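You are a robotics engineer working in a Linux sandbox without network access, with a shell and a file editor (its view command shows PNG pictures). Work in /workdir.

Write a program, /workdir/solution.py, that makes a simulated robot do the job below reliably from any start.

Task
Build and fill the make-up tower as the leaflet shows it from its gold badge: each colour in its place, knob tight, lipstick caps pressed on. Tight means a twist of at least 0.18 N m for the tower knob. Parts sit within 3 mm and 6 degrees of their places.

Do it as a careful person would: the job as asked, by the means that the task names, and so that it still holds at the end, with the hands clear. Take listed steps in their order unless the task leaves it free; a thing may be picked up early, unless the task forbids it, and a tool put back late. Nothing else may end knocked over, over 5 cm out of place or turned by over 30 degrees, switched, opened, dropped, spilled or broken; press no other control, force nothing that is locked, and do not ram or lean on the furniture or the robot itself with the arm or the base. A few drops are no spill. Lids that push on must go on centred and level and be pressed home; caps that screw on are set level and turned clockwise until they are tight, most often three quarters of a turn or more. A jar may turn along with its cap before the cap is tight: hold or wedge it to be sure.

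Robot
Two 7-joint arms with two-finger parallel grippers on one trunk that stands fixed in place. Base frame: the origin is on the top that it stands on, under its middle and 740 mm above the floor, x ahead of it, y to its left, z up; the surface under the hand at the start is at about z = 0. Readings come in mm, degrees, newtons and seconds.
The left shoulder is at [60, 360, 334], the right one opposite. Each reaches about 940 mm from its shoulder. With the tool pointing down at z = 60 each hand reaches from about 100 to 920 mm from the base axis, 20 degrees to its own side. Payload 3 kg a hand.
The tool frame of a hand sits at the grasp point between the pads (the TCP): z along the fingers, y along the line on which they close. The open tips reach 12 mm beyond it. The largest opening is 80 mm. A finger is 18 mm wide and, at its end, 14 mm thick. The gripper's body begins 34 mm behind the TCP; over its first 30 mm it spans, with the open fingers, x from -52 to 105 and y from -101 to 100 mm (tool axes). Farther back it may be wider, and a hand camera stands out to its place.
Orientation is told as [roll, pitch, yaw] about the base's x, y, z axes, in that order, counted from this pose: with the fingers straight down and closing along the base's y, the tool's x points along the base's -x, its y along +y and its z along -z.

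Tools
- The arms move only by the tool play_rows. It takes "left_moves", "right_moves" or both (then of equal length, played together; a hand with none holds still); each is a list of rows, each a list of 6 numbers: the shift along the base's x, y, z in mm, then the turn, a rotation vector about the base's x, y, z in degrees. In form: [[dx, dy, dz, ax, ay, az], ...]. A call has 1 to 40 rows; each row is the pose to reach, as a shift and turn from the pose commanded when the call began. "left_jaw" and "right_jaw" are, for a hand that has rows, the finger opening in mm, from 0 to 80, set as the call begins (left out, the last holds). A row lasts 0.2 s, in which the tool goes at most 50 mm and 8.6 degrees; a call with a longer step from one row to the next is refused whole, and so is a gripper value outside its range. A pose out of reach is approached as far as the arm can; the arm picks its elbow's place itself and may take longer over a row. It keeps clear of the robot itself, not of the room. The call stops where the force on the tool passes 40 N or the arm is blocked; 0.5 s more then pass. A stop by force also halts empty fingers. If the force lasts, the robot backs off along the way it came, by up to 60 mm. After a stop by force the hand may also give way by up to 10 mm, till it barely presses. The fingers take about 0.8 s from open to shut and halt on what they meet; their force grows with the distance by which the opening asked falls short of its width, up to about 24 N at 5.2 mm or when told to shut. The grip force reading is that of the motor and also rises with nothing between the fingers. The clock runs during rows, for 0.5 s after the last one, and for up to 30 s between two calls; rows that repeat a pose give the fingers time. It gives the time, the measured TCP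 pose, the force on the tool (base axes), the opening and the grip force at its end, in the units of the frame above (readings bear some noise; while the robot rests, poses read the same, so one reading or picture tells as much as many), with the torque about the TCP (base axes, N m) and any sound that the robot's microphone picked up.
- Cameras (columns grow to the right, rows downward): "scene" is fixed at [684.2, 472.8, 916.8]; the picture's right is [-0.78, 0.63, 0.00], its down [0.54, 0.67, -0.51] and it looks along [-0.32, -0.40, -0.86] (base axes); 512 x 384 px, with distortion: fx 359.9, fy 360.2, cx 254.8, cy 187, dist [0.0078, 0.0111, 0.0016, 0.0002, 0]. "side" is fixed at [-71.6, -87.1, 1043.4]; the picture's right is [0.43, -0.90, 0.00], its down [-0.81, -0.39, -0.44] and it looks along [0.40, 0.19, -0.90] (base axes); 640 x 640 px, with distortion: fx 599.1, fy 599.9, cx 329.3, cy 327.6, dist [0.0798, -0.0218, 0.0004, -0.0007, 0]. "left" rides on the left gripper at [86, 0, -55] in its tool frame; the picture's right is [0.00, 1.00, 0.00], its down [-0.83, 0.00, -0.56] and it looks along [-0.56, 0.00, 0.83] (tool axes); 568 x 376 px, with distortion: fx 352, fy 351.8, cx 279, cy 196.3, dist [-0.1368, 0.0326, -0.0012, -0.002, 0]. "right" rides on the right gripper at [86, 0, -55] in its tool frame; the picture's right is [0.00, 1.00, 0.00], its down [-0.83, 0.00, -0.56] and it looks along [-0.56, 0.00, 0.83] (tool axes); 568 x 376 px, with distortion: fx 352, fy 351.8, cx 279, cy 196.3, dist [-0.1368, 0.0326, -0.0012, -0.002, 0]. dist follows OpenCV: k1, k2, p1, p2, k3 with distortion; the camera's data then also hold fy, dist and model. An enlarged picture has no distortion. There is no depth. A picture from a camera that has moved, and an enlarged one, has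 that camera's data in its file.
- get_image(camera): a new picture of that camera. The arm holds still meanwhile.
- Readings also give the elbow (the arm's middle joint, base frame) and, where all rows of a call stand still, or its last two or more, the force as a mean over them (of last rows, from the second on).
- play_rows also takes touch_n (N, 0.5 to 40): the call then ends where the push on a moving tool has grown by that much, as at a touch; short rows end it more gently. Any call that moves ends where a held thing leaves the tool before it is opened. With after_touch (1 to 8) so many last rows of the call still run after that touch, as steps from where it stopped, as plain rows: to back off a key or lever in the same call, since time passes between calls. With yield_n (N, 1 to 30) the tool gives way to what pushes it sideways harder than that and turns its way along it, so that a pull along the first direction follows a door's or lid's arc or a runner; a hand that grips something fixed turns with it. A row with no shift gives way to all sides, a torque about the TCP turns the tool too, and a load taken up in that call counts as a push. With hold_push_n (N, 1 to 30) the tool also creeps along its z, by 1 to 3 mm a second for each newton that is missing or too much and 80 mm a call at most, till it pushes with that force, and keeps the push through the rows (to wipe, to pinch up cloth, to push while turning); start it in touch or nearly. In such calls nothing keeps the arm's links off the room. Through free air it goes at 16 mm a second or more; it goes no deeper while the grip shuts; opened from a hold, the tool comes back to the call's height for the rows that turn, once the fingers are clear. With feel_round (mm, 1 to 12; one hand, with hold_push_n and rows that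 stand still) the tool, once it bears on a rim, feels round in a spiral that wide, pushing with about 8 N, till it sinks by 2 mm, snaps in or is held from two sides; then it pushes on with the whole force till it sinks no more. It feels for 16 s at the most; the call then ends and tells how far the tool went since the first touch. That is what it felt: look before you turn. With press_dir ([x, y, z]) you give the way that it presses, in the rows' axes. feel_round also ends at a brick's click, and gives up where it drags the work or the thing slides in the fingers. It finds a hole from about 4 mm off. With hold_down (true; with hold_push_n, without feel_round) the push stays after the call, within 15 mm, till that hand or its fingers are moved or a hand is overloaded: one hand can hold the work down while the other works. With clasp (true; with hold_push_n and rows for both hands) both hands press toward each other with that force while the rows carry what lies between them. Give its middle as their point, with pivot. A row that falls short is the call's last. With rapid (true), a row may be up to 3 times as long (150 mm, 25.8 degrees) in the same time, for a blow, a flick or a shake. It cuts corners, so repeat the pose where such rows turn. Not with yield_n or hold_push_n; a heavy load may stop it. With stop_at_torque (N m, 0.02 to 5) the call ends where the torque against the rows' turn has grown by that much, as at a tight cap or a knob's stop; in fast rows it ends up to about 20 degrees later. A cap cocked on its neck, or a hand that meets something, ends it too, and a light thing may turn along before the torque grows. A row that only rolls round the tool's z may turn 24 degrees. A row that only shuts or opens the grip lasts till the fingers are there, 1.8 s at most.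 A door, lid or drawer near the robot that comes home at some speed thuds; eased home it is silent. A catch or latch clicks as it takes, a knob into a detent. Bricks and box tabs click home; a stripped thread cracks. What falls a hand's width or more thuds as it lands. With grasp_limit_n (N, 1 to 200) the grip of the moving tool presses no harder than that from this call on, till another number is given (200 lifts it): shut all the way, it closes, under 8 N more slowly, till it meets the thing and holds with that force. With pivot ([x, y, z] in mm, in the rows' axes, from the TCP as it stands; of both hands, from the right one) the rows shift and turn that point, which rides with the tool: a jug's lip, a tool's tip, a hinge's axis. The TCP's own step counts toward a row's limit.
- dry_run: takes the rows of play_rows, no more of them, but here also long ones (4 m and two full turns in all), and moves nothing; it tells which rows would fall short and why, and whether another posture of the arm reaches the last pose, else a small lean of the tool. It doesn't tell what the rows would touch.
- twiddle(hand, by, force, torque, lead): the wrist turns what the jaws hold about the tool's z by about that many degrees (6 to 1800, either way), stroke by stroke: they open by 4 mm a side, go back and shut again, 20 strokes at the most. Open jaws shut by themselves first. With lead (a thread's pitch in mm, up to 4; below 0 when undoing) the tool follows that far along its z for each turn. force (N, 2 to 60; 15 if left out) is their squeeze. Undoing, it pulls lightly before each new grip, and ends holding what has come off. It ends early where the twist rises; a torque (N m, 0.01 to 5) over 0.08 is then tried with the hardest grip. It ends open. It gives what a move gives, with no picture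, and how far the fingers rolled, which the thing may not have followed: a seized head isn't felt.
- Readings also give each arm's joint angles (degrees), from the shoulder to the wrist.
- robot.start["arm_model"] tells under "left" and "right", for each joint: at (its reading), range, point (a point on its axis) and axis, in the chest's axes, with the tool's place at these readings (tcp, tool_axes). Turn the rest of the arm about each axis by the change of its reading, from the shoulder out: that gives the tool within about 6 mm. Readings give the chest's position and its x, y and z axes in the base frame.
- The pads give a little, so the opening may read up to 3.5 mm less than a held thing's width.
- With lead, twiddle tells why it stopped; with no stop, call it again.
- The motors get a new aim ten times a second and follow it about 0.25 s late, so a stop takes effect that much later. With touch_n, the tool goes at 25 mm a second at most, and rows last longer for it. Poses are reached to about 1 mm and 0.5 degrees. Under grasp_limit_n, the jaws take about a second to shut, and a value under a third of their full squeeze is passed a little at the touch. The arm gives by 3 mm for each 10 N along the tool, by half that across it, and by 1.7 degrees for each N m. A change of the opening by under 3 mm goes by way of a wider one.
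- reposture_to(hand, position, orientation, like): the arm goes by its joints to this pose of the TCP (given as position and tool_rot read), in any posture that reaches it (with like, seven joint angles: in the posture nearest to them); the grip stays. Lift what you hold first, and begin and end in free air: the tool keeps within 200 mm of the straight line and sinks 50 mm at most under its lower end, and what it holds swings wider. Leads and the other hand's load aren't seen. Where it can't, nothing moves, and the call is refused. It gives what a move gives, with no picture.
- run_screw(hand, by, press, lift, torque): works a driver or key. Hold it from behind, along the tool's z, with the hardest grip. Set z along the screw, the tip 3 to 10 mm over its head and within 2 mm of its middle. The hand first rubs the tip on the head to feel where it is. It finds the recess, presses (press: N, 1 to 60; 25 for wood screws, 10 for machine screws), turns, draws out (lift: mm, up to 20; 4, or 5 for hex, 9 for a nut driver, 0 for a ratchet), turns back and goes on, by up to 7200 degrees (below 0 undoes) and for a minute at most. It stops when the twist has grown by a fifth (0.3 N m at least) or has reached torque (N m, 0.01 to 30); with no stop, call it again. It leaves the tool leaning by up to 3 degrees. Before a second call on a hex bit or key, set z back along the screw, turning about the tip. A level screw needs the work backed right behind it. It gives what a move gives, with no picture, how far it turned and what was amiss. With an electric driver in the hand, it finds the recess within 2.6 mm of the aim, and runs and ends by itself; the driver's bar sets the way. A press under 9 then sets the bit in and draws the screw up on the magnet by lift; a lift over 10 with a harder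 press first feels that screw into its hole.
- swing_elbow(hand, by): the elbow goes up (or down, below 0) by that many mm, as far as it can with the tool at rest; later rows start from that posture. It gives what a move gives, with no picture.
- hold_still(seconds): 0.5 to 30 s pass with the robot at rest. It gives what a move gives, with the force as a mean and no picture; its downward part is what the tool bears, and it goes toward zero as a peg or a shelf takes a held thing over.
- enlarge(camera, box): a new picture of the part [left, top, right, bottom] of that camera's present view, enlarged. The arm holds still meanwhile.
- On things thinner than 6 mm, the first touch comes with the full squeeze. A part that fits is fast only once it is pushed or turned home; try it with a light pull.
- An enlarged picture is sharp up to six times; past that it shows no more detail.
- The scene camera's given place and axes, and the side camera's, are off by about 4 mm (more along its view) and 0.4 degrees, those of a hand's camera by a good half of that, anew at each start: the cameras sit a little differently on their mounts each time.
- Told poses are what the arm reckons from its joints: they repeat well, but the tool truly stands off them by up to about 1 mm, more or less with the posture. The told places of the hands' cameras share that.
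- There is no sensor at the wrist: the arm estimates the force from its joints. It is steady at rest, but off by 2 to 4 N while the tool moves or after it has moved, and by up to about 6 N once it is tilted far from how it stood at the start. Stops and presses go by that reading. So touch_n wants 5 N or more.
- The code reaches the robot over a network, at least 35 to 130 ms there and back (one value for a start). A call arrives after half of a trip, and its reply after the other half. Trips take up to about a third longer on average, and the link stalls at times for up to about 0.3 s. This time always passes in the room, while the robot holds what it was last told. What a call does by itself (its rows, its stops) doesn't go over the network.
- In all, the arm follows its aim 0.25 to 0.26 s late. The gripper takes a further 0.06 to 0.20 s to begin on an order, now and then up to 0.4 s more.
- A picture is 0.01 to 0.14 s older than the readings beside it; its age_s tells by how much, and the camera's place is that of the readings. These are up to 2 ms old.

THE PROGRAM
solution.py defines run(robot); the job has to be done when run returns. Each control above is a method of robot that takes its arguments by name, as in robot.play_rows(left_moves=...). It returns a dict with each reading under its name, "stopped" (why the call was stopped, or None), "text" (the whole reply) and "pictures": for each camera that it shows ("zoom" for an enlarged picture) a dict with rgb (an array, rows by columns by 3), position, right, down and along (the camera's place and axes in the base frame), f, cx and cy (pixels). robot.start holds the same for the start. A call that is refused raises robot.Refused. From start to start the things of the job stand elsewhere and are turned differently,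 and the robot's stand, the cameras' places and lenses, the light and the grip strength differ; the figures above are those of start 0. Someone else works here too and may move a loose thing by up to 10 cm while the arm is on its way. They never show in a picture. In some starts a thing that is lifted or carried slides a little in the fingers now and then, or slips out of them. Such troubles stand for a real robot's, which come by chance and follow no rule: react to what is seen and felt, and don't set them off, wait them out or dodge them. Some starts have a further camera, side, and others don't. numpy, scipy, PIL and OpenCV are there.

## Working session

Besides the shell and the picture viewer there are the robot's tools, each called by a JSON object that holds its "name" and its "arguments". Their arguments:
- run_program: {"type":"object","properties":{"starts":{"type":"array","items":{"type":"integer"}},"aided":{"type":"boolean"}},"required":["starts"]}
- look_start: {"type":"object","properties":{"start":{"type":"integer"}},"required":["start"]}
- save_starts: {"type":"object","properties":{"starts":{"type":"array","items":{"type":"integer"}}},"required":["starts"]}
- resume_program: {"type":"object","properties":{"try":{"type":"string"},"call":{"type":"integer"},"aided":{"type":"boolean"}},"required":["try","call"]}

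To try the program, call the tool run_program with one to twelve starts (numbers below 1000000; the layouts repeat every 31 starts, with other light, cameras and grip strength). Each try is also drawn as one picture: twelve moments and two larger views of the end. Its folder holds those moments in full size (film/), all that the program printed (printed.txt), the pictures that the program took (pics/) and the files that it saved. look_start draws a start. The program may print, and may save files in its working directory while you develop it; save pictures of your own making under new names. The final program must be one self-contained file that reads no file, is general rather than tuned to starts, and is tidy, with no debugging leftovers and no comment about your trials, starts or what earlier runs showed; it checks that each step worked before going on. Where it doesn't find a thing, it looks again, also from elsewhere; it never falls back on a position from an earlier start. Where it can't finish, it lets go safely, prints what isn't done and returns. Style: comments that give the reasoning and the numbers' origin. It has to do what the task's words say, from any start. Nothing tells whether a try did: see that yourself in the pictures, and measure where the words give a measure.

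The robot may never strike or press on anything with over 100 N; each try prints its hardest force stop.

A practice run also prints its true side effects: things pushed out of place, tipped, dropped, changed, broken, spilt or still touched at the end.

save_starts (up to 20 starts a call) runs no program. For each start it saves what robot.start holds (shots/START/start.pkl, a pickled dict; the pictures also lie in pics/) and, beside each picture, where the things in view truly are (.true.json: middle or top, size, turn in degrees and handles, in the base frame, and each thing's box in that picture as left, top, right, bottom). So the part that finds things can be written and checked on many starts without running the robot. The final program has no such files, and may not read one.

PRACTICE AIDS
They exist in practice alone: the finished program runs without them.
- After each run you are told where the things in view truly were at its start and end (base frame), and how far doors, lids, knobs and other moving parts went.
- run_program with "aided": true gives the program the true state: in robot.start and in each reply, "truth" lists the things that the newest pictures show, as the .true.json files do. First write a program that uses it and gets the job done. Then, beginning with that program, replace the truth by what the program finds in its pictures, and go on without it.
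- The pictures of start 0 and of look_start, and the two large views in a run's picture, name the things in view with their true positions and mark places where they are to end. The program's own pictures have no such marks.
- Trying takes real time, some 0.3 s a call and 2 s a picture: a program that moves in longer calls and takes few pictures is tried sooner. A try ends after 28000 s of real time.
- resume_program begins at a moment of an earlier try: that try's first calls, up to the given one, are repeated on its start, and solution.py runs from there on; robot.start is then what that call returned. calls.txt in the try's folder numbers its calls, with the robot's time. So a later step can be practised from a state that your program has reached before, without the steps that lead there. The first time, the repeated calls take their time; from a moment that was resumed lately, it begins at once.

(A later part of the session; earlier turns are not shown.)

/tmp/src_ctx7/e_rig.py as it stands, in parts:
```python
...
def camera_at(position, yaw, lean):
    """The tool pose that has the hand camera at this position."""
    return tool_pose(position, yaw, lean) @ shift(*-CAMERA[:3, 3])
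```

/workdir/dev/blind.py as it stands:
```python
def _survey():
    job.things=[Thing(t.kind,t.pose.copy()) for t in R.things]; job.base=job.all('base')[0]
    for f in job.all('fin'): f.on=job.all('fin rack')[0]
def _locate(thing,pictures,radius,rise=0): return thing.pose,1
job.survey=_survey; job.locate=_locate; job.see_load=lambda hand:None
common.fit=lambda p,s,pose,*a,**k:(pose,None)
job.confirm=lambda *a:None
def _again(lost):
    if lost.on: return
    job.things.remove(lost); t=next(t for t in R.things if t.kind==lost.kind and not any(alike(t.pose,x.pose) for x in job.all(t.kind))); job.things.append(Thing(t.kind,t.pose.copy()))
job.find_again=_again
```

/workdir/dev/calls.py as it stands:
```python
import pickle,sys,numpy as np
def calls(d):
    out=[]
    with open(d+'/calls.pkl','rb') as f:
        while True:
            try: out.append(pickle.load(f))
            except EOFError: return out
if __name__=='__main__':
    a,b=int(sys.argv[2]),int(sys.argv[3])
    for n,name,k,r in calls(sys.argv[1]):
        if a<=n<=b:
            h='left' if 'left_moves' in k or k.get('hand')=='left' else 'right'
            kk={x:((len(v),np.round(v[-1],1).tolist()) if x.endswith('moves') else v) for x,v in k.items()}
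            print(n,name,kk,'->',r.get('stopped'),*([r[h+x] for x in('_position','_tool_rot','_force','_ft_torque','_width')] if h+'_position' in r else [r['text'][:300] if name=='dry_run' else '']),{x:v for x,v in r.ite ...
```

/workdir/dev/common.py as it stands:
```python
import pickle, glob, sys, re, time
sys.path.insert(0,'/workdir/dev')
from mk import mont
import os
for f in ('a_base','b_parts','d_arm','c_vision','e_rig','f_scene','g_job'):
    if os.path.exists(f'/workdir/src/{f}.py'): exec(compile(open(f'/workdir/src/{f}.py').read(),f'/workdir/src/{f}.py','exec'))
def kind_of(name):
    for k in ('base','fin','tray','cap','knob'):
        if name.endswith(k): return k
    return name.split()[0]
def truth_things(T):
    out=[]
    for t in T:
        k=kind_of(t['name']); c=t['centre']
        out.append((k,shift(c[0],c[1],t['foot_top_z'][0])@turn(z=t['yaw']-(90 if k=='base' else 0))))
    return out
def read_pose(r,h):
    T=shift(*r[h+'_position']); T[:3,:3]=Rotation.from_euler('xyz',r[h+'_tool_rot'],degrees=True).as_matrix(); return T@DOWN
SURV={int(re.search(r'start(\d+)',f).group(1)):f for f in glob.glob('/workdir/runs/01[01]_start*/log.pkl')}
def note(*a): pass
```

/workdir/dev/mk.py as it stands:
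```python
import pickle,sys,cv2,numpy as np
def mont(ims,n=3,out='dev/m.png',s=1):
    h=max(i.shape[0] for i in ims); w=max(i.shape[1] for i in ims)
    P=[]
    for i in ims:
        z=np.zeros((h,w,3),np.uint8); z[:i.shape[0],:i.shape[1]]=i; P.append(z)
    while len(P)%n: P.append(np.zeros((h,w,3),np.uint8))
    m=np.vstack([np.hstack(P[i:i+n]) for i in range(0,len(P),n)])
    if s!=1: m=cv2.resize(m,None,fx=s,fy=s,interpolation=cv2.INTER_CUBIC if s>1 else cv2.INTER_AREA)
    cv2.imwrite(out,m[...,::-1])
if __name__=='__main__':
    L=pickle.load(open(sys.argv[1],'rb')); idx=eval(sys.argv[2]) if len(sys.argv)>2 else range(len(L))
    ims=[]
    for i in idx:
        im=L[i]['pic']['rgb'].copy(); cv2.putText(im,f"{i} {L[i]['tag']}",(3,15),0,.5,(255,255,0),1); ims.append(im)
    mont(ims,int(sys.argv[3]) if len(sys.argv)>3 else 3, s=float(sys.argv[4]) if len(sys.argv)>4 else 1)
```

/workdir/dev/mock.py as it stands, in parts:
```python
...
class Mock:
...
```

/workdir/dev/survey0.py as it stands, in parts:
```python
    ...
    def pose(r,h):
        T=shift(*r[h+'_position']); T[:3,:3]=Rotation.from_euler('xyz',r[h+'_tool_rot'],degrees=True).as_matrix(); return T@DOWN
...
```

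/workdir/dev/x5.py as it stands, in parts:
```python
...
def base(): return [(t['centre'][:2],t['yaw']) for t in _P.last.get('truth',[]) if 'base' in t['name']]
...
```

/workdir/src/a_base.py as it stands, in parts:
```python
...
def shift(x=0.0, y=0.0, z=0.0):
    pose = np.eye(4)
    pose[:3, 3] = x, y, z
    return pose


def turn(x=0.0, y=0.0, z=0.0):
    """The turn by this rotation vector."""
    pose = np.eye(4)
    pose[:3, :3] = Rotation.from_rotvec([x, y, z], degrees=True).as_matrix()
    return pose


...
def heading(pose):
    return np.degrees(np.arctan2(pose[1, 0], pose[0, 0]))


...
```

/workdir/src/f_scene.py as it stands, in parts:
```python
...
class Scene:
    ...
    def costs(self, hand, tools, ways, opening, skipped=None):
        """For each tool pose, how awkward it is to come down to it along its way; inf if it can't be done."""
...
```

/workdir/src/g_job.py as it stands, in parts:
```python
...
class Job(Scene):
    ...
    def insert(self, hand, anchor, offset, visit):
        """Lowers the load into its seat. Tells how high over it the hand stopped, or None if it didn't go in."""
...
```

```bash
cd /workdir; ls runs | tail -12; for s in 38 44; do echo == $s; grep -E "base|badge|TROUB|Stopped" runs/029_start$s/notes.txt | cut -c1-260 | head -12; cat runs/029_start$s/printed.txt | tail -3; done; cat dev/surv.py; cat dev/rep.py; cat dev/harness.py
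```

```text
025_start4
025_start5
026_start12
026_start8
027_start8
028_start8
029_start37
029_start38
029_start41
029_start44
029_start50
029_start54
== 38
22 base <508.0 -164.0 0.0|-1.0> [[0.64 <249.7 -199.1 0.0|2.8>] [0.07 <-73.9 -172.0 0.0|0.0>] [0.01 <-38.6 -501.1 0.0|-0.0>]]
29 badge <249.9 -199.1 0.0|0.0> [0.30 0.00 0.30 0.30] 0.59
32 badge <250.0 -199.5 0.0|0.0> [0.00 0.00 0.30 0.30] 0.62
32 STOPPED the badge wasn't found
Stopped: the badge wasn't found 18
== 44
22 base <564.0 -176.0 0.0|1.0> [[0.69 <142.9 -167.7 0.0|3.4>] [0.00 <-12.9 207.2 0.0|-0.0>] [0.00 <-73.8 -504.7 0.0|-0.0>]]
29 badge <143.7 -166.3 0.0|7.2> [0.00 0.00 0.30 0.30] 0.67
29 STOPPED the badge wasn't found
Stopped: the badge wasn't found 18
import sys; sys.path.insert(0,'/workdir/dev')
from rep import *
def surveys():
    """name -> survey pictures (cached)"""
    f='/tmp/surveys.pkl'; S=pickle.load(open(f,'rb')) if os.path.exists(f) else {}; new=False
    for d in sorted(glob.glob('/workdir/runs/02[159]_start*')+glob.glob('/workdir/runs/0[3-9]*_start*')):
        name=os.path.basename(d)
        if name in S or not os.path.exists(d+'/calls.pkl'): continue
        C={n:(nm,k,r) for n,nm,k,r in itertools.islice(calls(d),60)}
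        if min(C)>1: continue
        n0=int(name.split('start')[1])%31; st=pickle.load(open(f'/workdir/shots/{n0}/start.pkl','rb'))
        class Rb: start=st; Refused=RuntimeError
        job=Job(Rb); P=[]
        for h in job.hands:
            Q=[]
            for n in [n for n in C if C[n][0]=='get_image' and C[n][1]['camera']==h.name and n<=22][:5]:
                h.read(C[n-1][2]); r=C[n][2]
                class R2: get_image=staticmethod(lambda **k: r)
                h.robot=R2; Q.append(h.look())
            h.calibrate(Q); P+=Q
        S[name]=[vars(p) for p in P]; new=True
        for p in S[name]: p['riders']=[tuple(r) for r in p['riders']]; p['colours']=p['colours'].astype(np.float16)
    if new: pickle.dump(S,open(f,'wb'))
    out={}
    for k,L in S.items():
        out[k]=[]
        for v in L:
            p=Picture.__new__(Picture); vars(p).update(v); p.riders=[Solid(*r) for r in p.riders]; p.colours=p.colours.astype(np.float32); out[k].append(p)
    return out
if __name__=='__main__':
    ims=[]
    for k,P in surveys().items():
        O=Overview(P); im=np.dstack([np.nan_to_num(O.blend(lambda c:c[...,i],0)) for i in range(3)])[::-1,::-1]
        im=np.clip(im*120,0,255).astype(np.uint8)[:,300:].copy(); lf=O.leaflet(); im[::4,65]=(255,0,0)
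        cv2.putText(im,k[9:]+' %d %d'%(lf[1,3],heading(lf)),(3,15),0,.5,(255,255,0),1); ims.append(im)
    mont(ims,8)
from common import *
from calls import calls
class Run:
    """Pictures of a logged run, as the program saw them."""
    def __init__(s,pat):
        s.d=glob.glob(f'/workdir/runs/{pat}')[0]; s.C={n:(name,k,r) for n,name,k,r in calls(s.d)}
        s.states={int(os.path.basename(f)[6:10]):pickle.load(open(f,'rb')) for f in glob.glob(s.d+'/state_*.pkl')}
    def state(s,n):
        ks=[k for k in s.states if k<=n]; return s.states[max(ks) if ks else min(s.states)]
    def job(s,n):
        d=s.state(n)
        class Rb: start=d['start']; Refused=RuntimeError
        job=Job(Rb)
        job.things=[Thing(t['kind'],t['pose']) for t in d['things']]
        for x,t in zip(job.things,d['things']): x.on=job.all('base')[0] if t.get('seated') else None if t.get('on') is None else job.things[t['on']]
        job.base=job.all('base')[0]
        if not hasattr(s,'cal'):
            s.cal={}
            for h in job.hands:
                ns=[n for n,(name,k,r) in s.C.items() if name=='get_image' and k['camera']==h.name]
                if len(ns) and min(s.C)<5:
                    P=[s.pic(n,job) for n in ns[:12]]; h.width=80; h.calibrate(P[:5]); s.cal[h.name]=dict(mount=h.mount,greys=h.greys,offsets=h.offsets)
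                else: s.cal[h.name]={k:d['hands'][HANDS.index(h.name)][k] for k in('mount','greys','offsets')}
        for h in job.hands: vars(h).update({k:(list(v) if k!='mount' else v) for k,v in s.cal[h.name].items()})
        return job
    def pic(s,n,job=None):
        job=job or s.job(n); name,k,r=s.C[n]; h=job.hands[HANDS.index(k['camera'])]
        m=max(i for i in s.C if i<n and 'left_position' in s.C[i][2]); h.read(s.C[m][2])
        class Rb: get_image=staticmethod(lambda **k: r)
        h.robot=Rb; p=h.look(); p.rgb=r['pictures'][h.name]['rgb']; p.tool=h.pose; p.hand=h.name; p.n=n; p.width=h.width
        p.truth=truth_things(r['truth']) if r.get('truth') else None; p.raw=r.get('truth')
        return p
def draw(p,items,others=(),s=2,crop=None):
    im=cv2.resize((255*(p.rgb/255.)**.75).astype(np.uint8),None,fx=s,fy=s,interpolation=cv2.INTER_CUBIC)
    for shape,pose in items:
        o=Outline(p,shape,pose,list(others)); px=p.pixels(carried(pose,o.points))
        if not o.count: continue
        f=o.found(px[None],o.normals*np.maximum(.6*o.scale,1.3)[:,None])[0]
        for (u,v),x in zip((px+.5)*s-.5,f): cv2.circle(im,(int(round(u)),int(round(v))),0 if s<3 else 1,(0,255,0) if x>.2 else (255,255,0) if x>-.1 else (255,0,0),-1)
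    if crop: im=im[int(crop[1]*s):int(crop[3]*s),int(crop[0]*s):int(crop[2]*s)].copy()
    cv2.putText(im,str(p.n),(3,15),0,.5,(255,255,0),1); return im
def near(p,kind,pose): return min((q for k,q in p.truth if k==kind),key=lambda q:np.linalg.norm(q[:3,3]-pose[:3,3]))
# ======== development harness
import pickle as _pk, time as _tm, sys as _sys, os as _os
def _fmt(v):
    if isinstance(v,np.ndarray) and v.shape==(4,4): return '<%.1f %.1f %.1f|%.1f%s>'%(*v[:3,3],heading(v),' s%.1f'%slant(v) if slant(v)>.05 else '')
    if isinstance(v,(np.ndarray,list,tuple)): return '['+' '.join(_fmt(x) for x in v)+']'
    if isinstance(v,(float,np.floating)): return ('%.2f' if abs(v)<3 else '%.1f')%v
    return str(v)
class Proxy:
    def __init__(s,robot,n=0): s.r=robot; s.start=robot.start; s.Refused=robot.Refused; s.n=n; s.last=None; s.npic=0; s.spent=0; s.t0=_tm.time(); s.simt=s.sim0=robot.start.get('time',0)
    def __getattr__(s,name):
        def f(**k):
            if s.simt-s.sim0>LIMIT: raise RuntimeError('time limit')
            t=_tm.time(); r=getattr(s.r,name)(**k); s.spent+=_tm.time()-t; s.n+=1; s.last=r; s.simt=r.get('time',s.simt)
            with open('calls.pkl','ab') as o: _pk.dump((s.n,name,k,r),o)
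            return r
        return f
_P=None
def note(*a):
    with open('notes.txt','a') as o: o.write('%d '%_P.n+' '.join(_fmt(x) for x in a)+'\n')
def snapshot(job,tag):
    d=dict(n=_P.n,start={k:v for k,v in _P.start.items() if k not in('pictures','text','truth')},done=len(STEPS)-len(_STEPS),
           things=[dict(kind=t.kind,pose=t.pose,on=job.things.index(t.on) if t.on else None) for t in job.things],
           hands=[{k:((job.things.index(v) if v else None) if k=='load' else v) for k,v in vars(h).items() if k not in('robot','arm','resting')} for h in job.hands])
    _pk.dump(d,open(f'state_{_P.n:04d}_{tag}.pkl','wb'))
def restore(path):
    import base64; d=_pk.loads(base64.b64decode(path)); _P.start=d['start']; _P.n=d['n']
    job=Job(_P); job.things=[Thing(t['kind'],t['pose']) for t in d['things']]
    for x,t in zip(job.things,d['things']): x.on=None if t['on'] is None else job.things[t['on']]
    job.base=job.all('base')[0]; del _STEPS[:d['done']]
    for h,v in zip(job.hands,d['hands']):
        vars(h).update(v); h.load=job.things[h.load] if h.load is not None else None
    return job
RESUME=None
LIMIT=1400
_STEPS=list(STEPS)
def main(job):
    try: job.build(_STEPS)
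    except Trouble as t: print('Stopped:',t,len(_STEPS)); note('STOPPED',t)
    job.withdraw()
_pers=Job.persist; _again=Scene.find_again
def _persist(self,step,*a):
    snapshot(self,step.__name__+'_'+a[0].kind); return _pers(self,step,*a)
def _find_again(self,lost):
    snapshot(self,'lost%d'%self.things.index(lost)); return _again(self,lost)
Job.persist=_persist; Scene.find_again=_find_again
def run(robot):
    global _P
    _P=Proxy(robot)
    job=restore(RESUME) if RESUME else Job(_P)
    try: main(job)
    except Exception:
        import traceback; note(traceback.format_exc()); print(traceback.format_exc().splitlines()[-1][:100])
    note('END real',round(_tm.time()-_P.t0),'in calls',round(_P.spent),'sim',_P.simt,'cpu',round(_tm.process_time()))
```

```bash
cd /workdir; cat dev/mock.py; cat dev/mockall.sh; cat dev/build.py; cat dev/x7.py
```

```text
"""Kinematic stand-in for the robot: python3 dev/mock.py '[0,1]' [blind] [events]"""
import sys,os,json,glob,pickle,time
sys.path.insert(0,'/workdir/dev')
from common import *
PAINTS['paper']=(2,2,2)
class Mock:
    Refused=RuntimeError
    def __init__(s,n,events=None):
        s.start=pickle.load(open(f'/workdir/shots/{n}/start.pkl','rb')); st=s.start; s.rng=rng=np.random.default_rng(n)
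        T=[]
        for f in sorted(glob.glob(f'/workdir/shots/{n}/pics/*.true.json')):
            T+=[(k,p) for k,p in truth_things(json.load(open(f))['things']) if k in SHAPES and all(apart(p,q)>5 for _,q in T)]
        s.things=[Thing(k,p) for k,p in T]; fins=[p for k,p in T if k=='fin']
        r=fins[0].copy(); r[:3,3]=np.mean([p[:3,3] for p in fins],0)*[1,1,0]; s.things.append(Thing('fin rack',r))
        s.things.append(Thing('leaflet',shift(640,0,0)))
        L=pickle.load(open('/workdir/dev/layouts.pkl','rb'))
        if n in L: s.things=[Thing(k,p) for k,p in L[n]]
        s.arm={h:Arm(st['arm_model'][h],shift(*st['chest position'])) for h in HANDS}
        s.fixed=POST+[x for h in HANDS for x in s.arm[h].foot]
        for k in [k for k,v in SOUGHT.items() for _ in range(v.count-sum(t.kind==k for t in s.things))]:
            while True:
                p=shift(rng.uniform(120,520),rng.uniform(-450,100) if k not in POTS else rng.uniform(100,450),0)@turn(z=rng.uniform(0,180)*(k=='wooden rack'))
                pts=carried(p,[[x,0,10] for x in ((-90,-45,0,45,90) if k=='wooden rack' else (0,))])
                if clearance(pts,np.zeros(len(pts)),s.solids(),90)>50: s.things.append(Thing(k,p)); break
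        s.pose={h:read_pose(st,h) for h in HANDS}; s.q={h:np.array(st[h+'_joint angles']) for h in HANDS}
        s.w={h:80. for h in HANDS}; s.load={h:None for h in HANDS}; s.n=0; s.t=0; s.rays=None; s.events=events or {}; s.lifts=0; s.screwed=0; s.sunk=0; s.warn=[]
        s.base=next(t for t in s.things if t.kind=='base')
    def solids(s,*skip): return s.fixed+[x for t in s.things if t not in skip for x in t.solids()]
    def reply(s,stopped=None):
        r=dict(stopped=stopped,text='',time=s.t,heard=None)
        for h in HANDS:
            r[h+'_position']=s.pose[h][:3,3].tolist(); r[h+'_tool_rot']=Rotation.from_matrix((s.pose[h]@DOWN)[:3,:3]).as_euler('xyz',degrees=True).tolist()
            r[h+'_joint angles']=s.q[h].tolist(); r[h+'_width']=s.w[h]; r[h+'_force']=[0,0,0]; r[h+'_ft_torque']=[0,0,.35*bool(s.load[h] and s.load[h][0].kind=='knob' and s.screwed>2200)]; r[h+'_finger_force']=20
        return r
    def follow(s,h,rows):
        q=s.q[h]; out=[]
        for row in rows:
            P=nudged(s.pose[h],np.array(row)); qq,ok=s.arm[h].solve(P[None],q[None],14,False); q=qq[0]
            e=difference(s.arm[h].tool(qq)[0],P); out.append((P,q,np.abs(e).max()<2 and s.arm[h].slack(q)>-1))
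        return out
    def dry_run(s,**k):
        s.n+=1; h=next(iter(k))[:-6]; F=s.follow(h,k[h+'_moves']); bad=[o for o in F if not o[2]]
        if bad: s.warn.append(f'{s.n} dry {h} {np.round(bad[0][0][:3,3])} {np.round(bad[0][1])}')
        return dict(text='would fall short' if bad else 'ok',stopped=None)
    def support(s,t):
        if t.kind=='base': return 0
        if apart(t.pose,s.base.pose)>80 or slant(t.pose)>20: return 4*(t.kind=='fin' and any(apart(t.pose,r.pose)<60 for r in s.things if r.kind=='fin rack'))
        return dict(fin=14,tray=70,knob=80,cap=110).get(t.kind,14 if t.kind in POTS else 76)
    def lowest(s,t): return min(edges(x,np.array([0,0,1e3]),4)[:,0,2].min() for x in t.solids())
    def play_rows(s,**k):
        s.n+=1; stopped=None
        for h in HANDS:
            if h+'_moves' not in k: continue
            rows=np.array(k[h+'_moves']); assert len(rows)<=40
            P=[s.pose[h]]+[nudged(s.pose[h],r) for r in rows]; d=np.array([difference(a,b) for a,b in zip(P,P[1:])])
            assert np.linalg.norm(d[:,:3],axis=1).max()<=50,d
            assert all(np.linalg.norm(x[3:])<=8.6 or (np.linalg.norm(x[3:])<=24 and np.linalg.norm(np.cross(x[3:],p[:3,2]))<.5) for x,p in zip(d,P)),d
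            if h+'_jaw' in k: s.jaw(h,k[h+'_jaw'])
            for P,q,ok in s.follow(h,rows):
                if not ok: s.warn.append(f'{s.n} {h} short {np.round(P[:3,3])} {np.round(q)}'); break
                up=P[2,3]-s.pose[h][2,3]; roll=difference(s.pose[h],P)[5]; s.pose[h],s.q[h]=P,q; s.t+=.2
                t=s.load[h] and s.load[h][0]
                if t and t.kind=='knob' and apart(t.pose,s.base.pose)<3 and t.pose[2,3]<82 and s.load[h][2] and P[2,3]<112:
                    s.screwed-=roll
                    if s.screwed>2200 and 'stop_at_torque' in k: stopped='torque'
                    if stopped: break
                    continue
                if not t and s.w[h]<1 and up<0 and 'touch_n' in k:
                    tips=carried(P,[(x,y,12) for x in(-9,0,9) for y in (-10,0,10)]); tips[:,2]+=30
                    gap=min(cast(p,np.array([[0,0,-1.]]),s.solids())[2][0]-30 for p in tips)
                    if gap<0: s.pose[h]=shift(z=-gap)@P; stopped='touch'; break
                    continue
                if t:
                    if t.kind=='base':
                        for x in s.things:
                            if x is not t and apart(x.pose,t.pose)<80 and x.pose[2,3]>t.pose[2,3]+8: x.pose=P@s.load[h][1]@inverse(t.pose)@x.pose
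                    t.pose=P@s.load[h][1]; low=s.lowest(t)-s.support(t)
                    if low<0 and up<0 and ('touch_n' in k or 'hold_push_n' in k):
                        s.pose[h]=shift(z=-low)@P; t.pose=s.pose[h]@s.load[h][1]; stopped='touch' if 'touch_n' in k else None
                    if t.pose[2,3]>60 and s.lifts in s.events and up>0: stopped=s.event(h,s.events.pop(s.lifts))
                b=hand_balls(s.w[h]); near=[x for x in s.things if x is t or distance(P[:3,3],x.solids()[0]._replace(bore=0))<8 or x.kind=='tray' and apart(x.pose,P)<50 and P[2,3]-x.pose[2,3]<45]
                g=clearance(carried(P,b[:,:3]),b[:,3],[TABLE]+s.solids(*near))
                if g<-.3: s.warn.append(f'{s.n} {h} hit {g:.1f} {np.round(P[:3,3])}')
                if stopped: break
            if s.screwed>2200 and s.load[h] and s.load[h][0].kind=='knob' and abs(rows[-1][5])>3:
                s.sunk+=.3; r=s.reply(stopped); r[h+'_position'][2]-=s.sunk; return r
        s.t+=.5; return s.reply(stopped)
    def event(s,h,e):
        t=s.load[h][0]
        if e=='slide': s.load[h]=(t,shift(z=-8)@t.pose if 0 else inverse(s.pose[h])@shift(z=-8)@t.pose,0); return None
        s.load[h]=None; s.w[h]=0
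        while True:
            p=shift(*(t.pose[:2,3]+s.rng.normal(0,50,2)))@turn(z=s.rng.uniform(0,360))
            if clearance(carried(p,[[0,0,10]]),np.zeros(1),s.solids(t),90)>(60 if t.kind in('tray','fin') else 45): break
        t.pose=p@([[np.eye(4)]]+FALLEN.get(t.kind,[]))[e][0]; return 'the held thing left the tool'
    def jaw(s,h,w):
        P=s.pose[h]
        if s.load[h] and w>s.w[h]:
            t=s.load[h][0]; t.pose=shift(z=s.support(t)-s.lowest(t))@t.pose; s.load[h]=None
        if s.load[h]: return
        if w<s.w[h]:
            ys=np.arange(-s.w[h]/2,s.w[h]/2,.1); pts=carried(P,np.c_[0*ys,ys,0*ys+PAD])
            for t in s.things:
                inside=ys[np.min([distance(pts,x) for x in t.solids()],0)<0]
                if len(inside) and (t.kind in HANDLING or t.kind=='base') and np.ptp(inside)>w:
                    t.pose=P@shift(y=-(inside[0]+inside[-1])/2)@inverse(P)@t.pose; s.load[h]=(t,inverse(P)@t.pose,t.pose[2,3]>60); s.sunk=0; s.w[h]=np.ptp(inside)-.6; s.lifts+=1; return
        s.w[h]=w
    def reposture_to(s,hand,position,orientation,like):
        s.n+=1; s.t+=3; s.pose[hand]=tool_pose(position,0); s.q[hand]=np.array(like); s.warn.append(f'{s.n} repost'); return s.reply()
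    def hold_still(s,**k):
        s.n+=1; s.t+=.5; return s.reply()
    def get_image(s,camera):
        s.n+=1; d=dict(s.start['pictures'][camera]); M=shift(86,0,-55); M[:3,:3]=np.column_stack([[0,1,0],[-.8273,0,-.5618],[-.5618,0,.8273]]); P=s.pose[camera]; C=P@M
        d.update(position=C[:3,3],right=C[:3,0],down=C[:3,1],along=C[:3,2])
        if BLIND: d['rgb']=np.full((8,8,3),100,np.uint8); return dict(pictures={camera:d})
        if s.rays is None:
            g=np.stack(np.meshgrid(np.arange(568.),np.arange(376.)),-1).reshape(-1,1,2)
            u=cv2.undistortPoints(g,np.array([[d['f'],0,d['cx']],[0,d['fy'],d['cy']],[0,0,1]]),d['dist'])[:,0]; s.rays=unit(np.c_[u,np.ones(len(u))])
        w=s.w[camera]/2; S=s.solids()+placed(P,[box((-9,9),(k*w,k*(w+14)),(-34,12)) for k in(-1,1)])
        S+=placed(s.base.pose,[b for a in range(-9,10,3) for b in placed(turn(z=a),[box((86,87.4),(-2.5,2.5),(3,22),'gold')])])
        S=[x._replace(paint='paper') if x.half.max()==215 else x for x in S if np.linalg.norm(x.pose[:3,3]-C[:3,3])<900]
        which,nor,_=cast(C[:3,3],s.rays@C[:3,:3].T,S)
        col=np.nan_to_num(np.array([PAINTS[x.paint] for x in S]+[(1,1,1)]),nan=.3); col[[x.paint=='black' for x in S]+[False]]=.25
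        im=col[which]*(.55+.45*nor[:,2:].clip(0)+.08*nor[:,:1])*110
        d['rgb']=np.clip(cv2.GaussianBlur(im.reshape(376,568,3),(0,0),.6)+s.rng.normal(0,1.5,(376,568,3)),0,255).astype(np.uint8)
        return dict(pictures={camera:d})
def _fmt(v):
    if isinstance(v,np.ndarray) and v.shape==(4,4): return '<%.1f %.1f %.1f|%.1f%s>'%(*v[:3,3],heading(v),' s%.1f'%slant(v) if slant(v)>.05 else '')
    if isinstance(v,(np.ndarray,list,tuple)): return '['+' '.join(_fmt(x) for x in v)+']'
    if isinstance(v,(float,np.floating)): return ('%.2f' if abs(v)<3 else '%.1f')%v
    return str(v)
if __name__=='__main__':
    BLIND='blind' in sys.argv; events=eval(sys.argv[-1]) if '{' in sys.argv[-1] else {}
    import common
    for n in eval(sys.argv[1]):
        R=Mock(n,dict(events)); t0=time.time(); log=open(f'/tmp/mock{n}.txt','w',buffering=1)
        common.note=lambda *a: log.write('%d '%R.n+' '.join(_fmt(x) for x in a)+'\n')
        job=Job(R); Hand.calibrate=lambda s,p:None
        if BLIND:
            exec(open('/workdir/dev/blind.py').read())
        try: job.build(list(STEPS)); job.withdraw(); res='ok'
        except Exception:
            import traceback; res=' '.join(traceback.format_exc().splitlines()[-4::3])[-170:]
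        print(n,res,'calls',R.n,'sim',round(R.t),'cpu',round(time.time()-t0),R.warn[:3],flush=True)
cd /workdir; export OMP_NUM_THREADS=1
python3 dev/mock.py '[0,1,2,3,4,5,6,7,8,9,10,11,12,13,14]' blind > /tmp/m_a.txt 2>&1 &
python3 dev/mock.py '[15,16,17,18,19,20,21,22,23,24,25,26,27,28,29,30]' blind > /tmp/m_b.txt 2>&1; wait
cat /tmp/m_a.txt /tmp/m_b.txt | sed 's/ calls [0-9]* sim/ sim/' | cut -c1-230
import sys
names=['a_base','b_parts','d_arm','c_vision','e_rig','f_scene','g_job']
if len(sys.argv)>1 and sys.argv[1]=='final':
    open('/workdir/solution.py','w').write(''.join(open(f'/workdir/src/{n}.py').read() for n in names))
else:
    extra=sys.argv[1] if len(sys.argv)>1 else ''
    s=''.join(open(f'/workdir/src/{n}.py').read() for n in names)+'\n'+open('/workdir/dev/harness.py').read()+'\n'+(open(extra).read() if extra else '')
    import re,base64
    m=re.search(r"^RESUME='(.*)'",s,re.M)
    if m: s=s.replace(m.group(0),'RESUME=%r'%base64.b64encode(open(m.group(1),'rb').read()))
    open('/workdir/solution.py','w').write(s)
RESUME='/workdir/runs/026_start8/state_0300_end.pkl'
def tr(k): return [(t['centre'],t['yaw'],t['tilt']) for t in _P.last.get('truth',[]) if k in t['name'].split()]
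_rel=Job.release; _go=Scene.go
def _release(self,hand,op):
    k=hand.load.kind if hand.load else None; p=hand.load.pose if hand.load else None
    if k: note('before release',p,[t for t in tr(k) if np.hypot(*(np.array(t[0][:2])-p[:2,3]))<70])
    t=_rel(self,hand,op)
    if k: note('after release',[t for t in tr(k) if np.hypot(*(np.array(t[0][:2])-p[:2,3]))<70])
    return t
Job.release=_release
def main(job):
    for h in job.hands: h.load=None
    keep=[t for t in job.things if t.kind in('base','leaflet','fin rack','wooden rack','green','blue','orange') or t.on]
    job.things=keep
    rack=job.all('fin rack')[0]
    job.things.append(Thing('tray',shift(359,381,8)))
    P=[p for h in job.hands for p in job.overview(h,VIEWS)]
    for k in ('fin','yellow','purple','red','pink','cap','knob','black'):
        job.things=[t for t in job.things if t in keep or t.kind=='tray']; job.find_missing(P,k); keep+=job.all(k)
    note('KNOWN',[(t.kind,t.pose) for t in job.things])
    snapshot(job,'known')
    try: 
        for seat in STEPS[:8]: job.persist(job.install,seat); _STEPS.pop(0); note('DONE',seat.kind)
    except Trouble as t: note('STOPPED',t)
    job.withdraw(); snapshot(job,'end')
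```

```bash
cd /workdir; cat dev/common.py | head -40; cat dev/blind.py; cat > dev/t40.py <<'E'
import sys; sys.path.insert(0,'/workdir/dev')
from mock import *
for n in range(31):
    R=Mock(n); job=Job(R); job.things=list(R.things); job.base=R.base; pose=R.base.pose
    out=[]
    for far in (1,1.5):
        views=np.array([shift(*pose[:2,3])@turn(z=yaw)@camera_at((-190*far,0,225*far),0,0) for yaw in range(0,360,30)])
        c=np.min([job.costs(h,views,np.zeros((12,3)),80) for h in job.hands],0)
        out.append(''.join('#' if x<3 else '+' if x<5 else '.' for x in c))
    print(n,np.round(pose[:2,3]),round(heading(pose)),*out)
E
OMP_NUM_THREADS=1 python3 dev/t40.py
```

```text
import pickle, glob, sys, re, time
sys.path.insert(0,'/workdir/dev')
from mk import mont
import os
for f in ('a_base','b_parts','d_arm','c_vision','e_rig','f_scene','g_job'):
    if os.path.exists(f'/workdir/src/{f}.py'): exec(compile(open(f'/workdir/src/{f}.py').read(),f'/workdir/src/{f}.py','exec'))
def kind_of(name):
    for k in ('base','fin','tray','cap','knob'):
        if name.endswith(k): return k
    return name.split()[0]
def truth_things(T):
    out=[]
    for t in T:
        k=kind_of(t['name']); c=t['centre']
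        out.append((k,shift(c[0],c[1],t['foot_top_z'][0])@turn(z=t['yaw']-(90 if k=='base' else 0))))
    return out
def read_pose(r,h):
    T=shift(*r[h+'_position']); T[:3,:3]=Rotation.from_euler('xyz',r[h+'_tool_rot'],degrees=True).as_matrix(); return T@DOWN
SURV={int(re.search(r'start(\d+)',f).group(1)):f for f in glob.glob('/workdir/runs/01[01]_start*/log.pkl')}
def note(*a): pass
def _survey():
    job.things=[Thing(t.kind,t.pose.copy()) for t in R.things]; job.base=job.all('base')[0]
    for f in job.all('fin'): f.on=job.all('fin rack')[0]
def _locate(thing,pictures,radius,rise=0): return thing.pose,1
job.survey=_survey; job.locate=_locate; job.see_load=lambda hand:None
common.fit=lambda p,s,pose,*a,**k:(pose,None)
job.confirm=lambda *a:None
def _again(lost):
    if lost.on: return
    job.things.remove(lost); t=next(t for t in R.things if t.kind==lost.kind and not any(alike(t.pose,x.pose) for x in job.all(t.kind))); job.things.append(Thing(t.kind,t.pose.copy()))
job.find_again=_again
0 [199.  34.] -175 .#########.+ ..+######...
1 [349.   0.] 180 ############ ############
2 [243.  39.] 0 ##########.# ...######...
3 [250. 230.] -3 ..######.... .+#######...
4 [471.  34.] 85 ############ ############
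5 [341. -21.] 176 ############ ##+#########
6 [174.  37.] -93 .++######+.. ..++#####..+
7 [ 250. -200.] -180 .....######. ....######.+
8 [375.  15.] 98 ############ ############
9 [ 379. -186.] 28 ##.######### ...#########
10 [364. -18.] -174 ############ ############
11 [278.  -8.] -79 ##+######### .+.#######++
12 [ 321. -223.] 5 ....######## ...########+
13 [ 143. -167.] -83 .....####+.. +....#####..
14 [396.  17.] 95 ############ ############
15 [300. 150.] -180 ##########.. .########...
16 [375.  -5.] -179 ############ ############
17 [202. -91.] 65 ....######+. ....######+.
18 [383. -11.] 178 ############ ############
19 [350. 100.] -180 ##########.# ##########..
20 [311.  67.] -177 ##########.# ##########..
21 [352. -81.] -180 ##+######### #..#########
22 [387.  -9.] 103 ############ ############
23 [364. 205.] -27 #########+.# .#########..
24 [293.  97.] 56 ##########.. #########...
25 [255.  99.] 122 ##########.. +.#######...
26 [466. -14.] -20 ############ ############
27 [345.  39.] 91 ############ ##########.+
28 [ 195. -106.] -124 ....######.. ....+#####..
29 [455.  74.] -76 ############ ############
30 [350.   0.] -180 ############ ############
```

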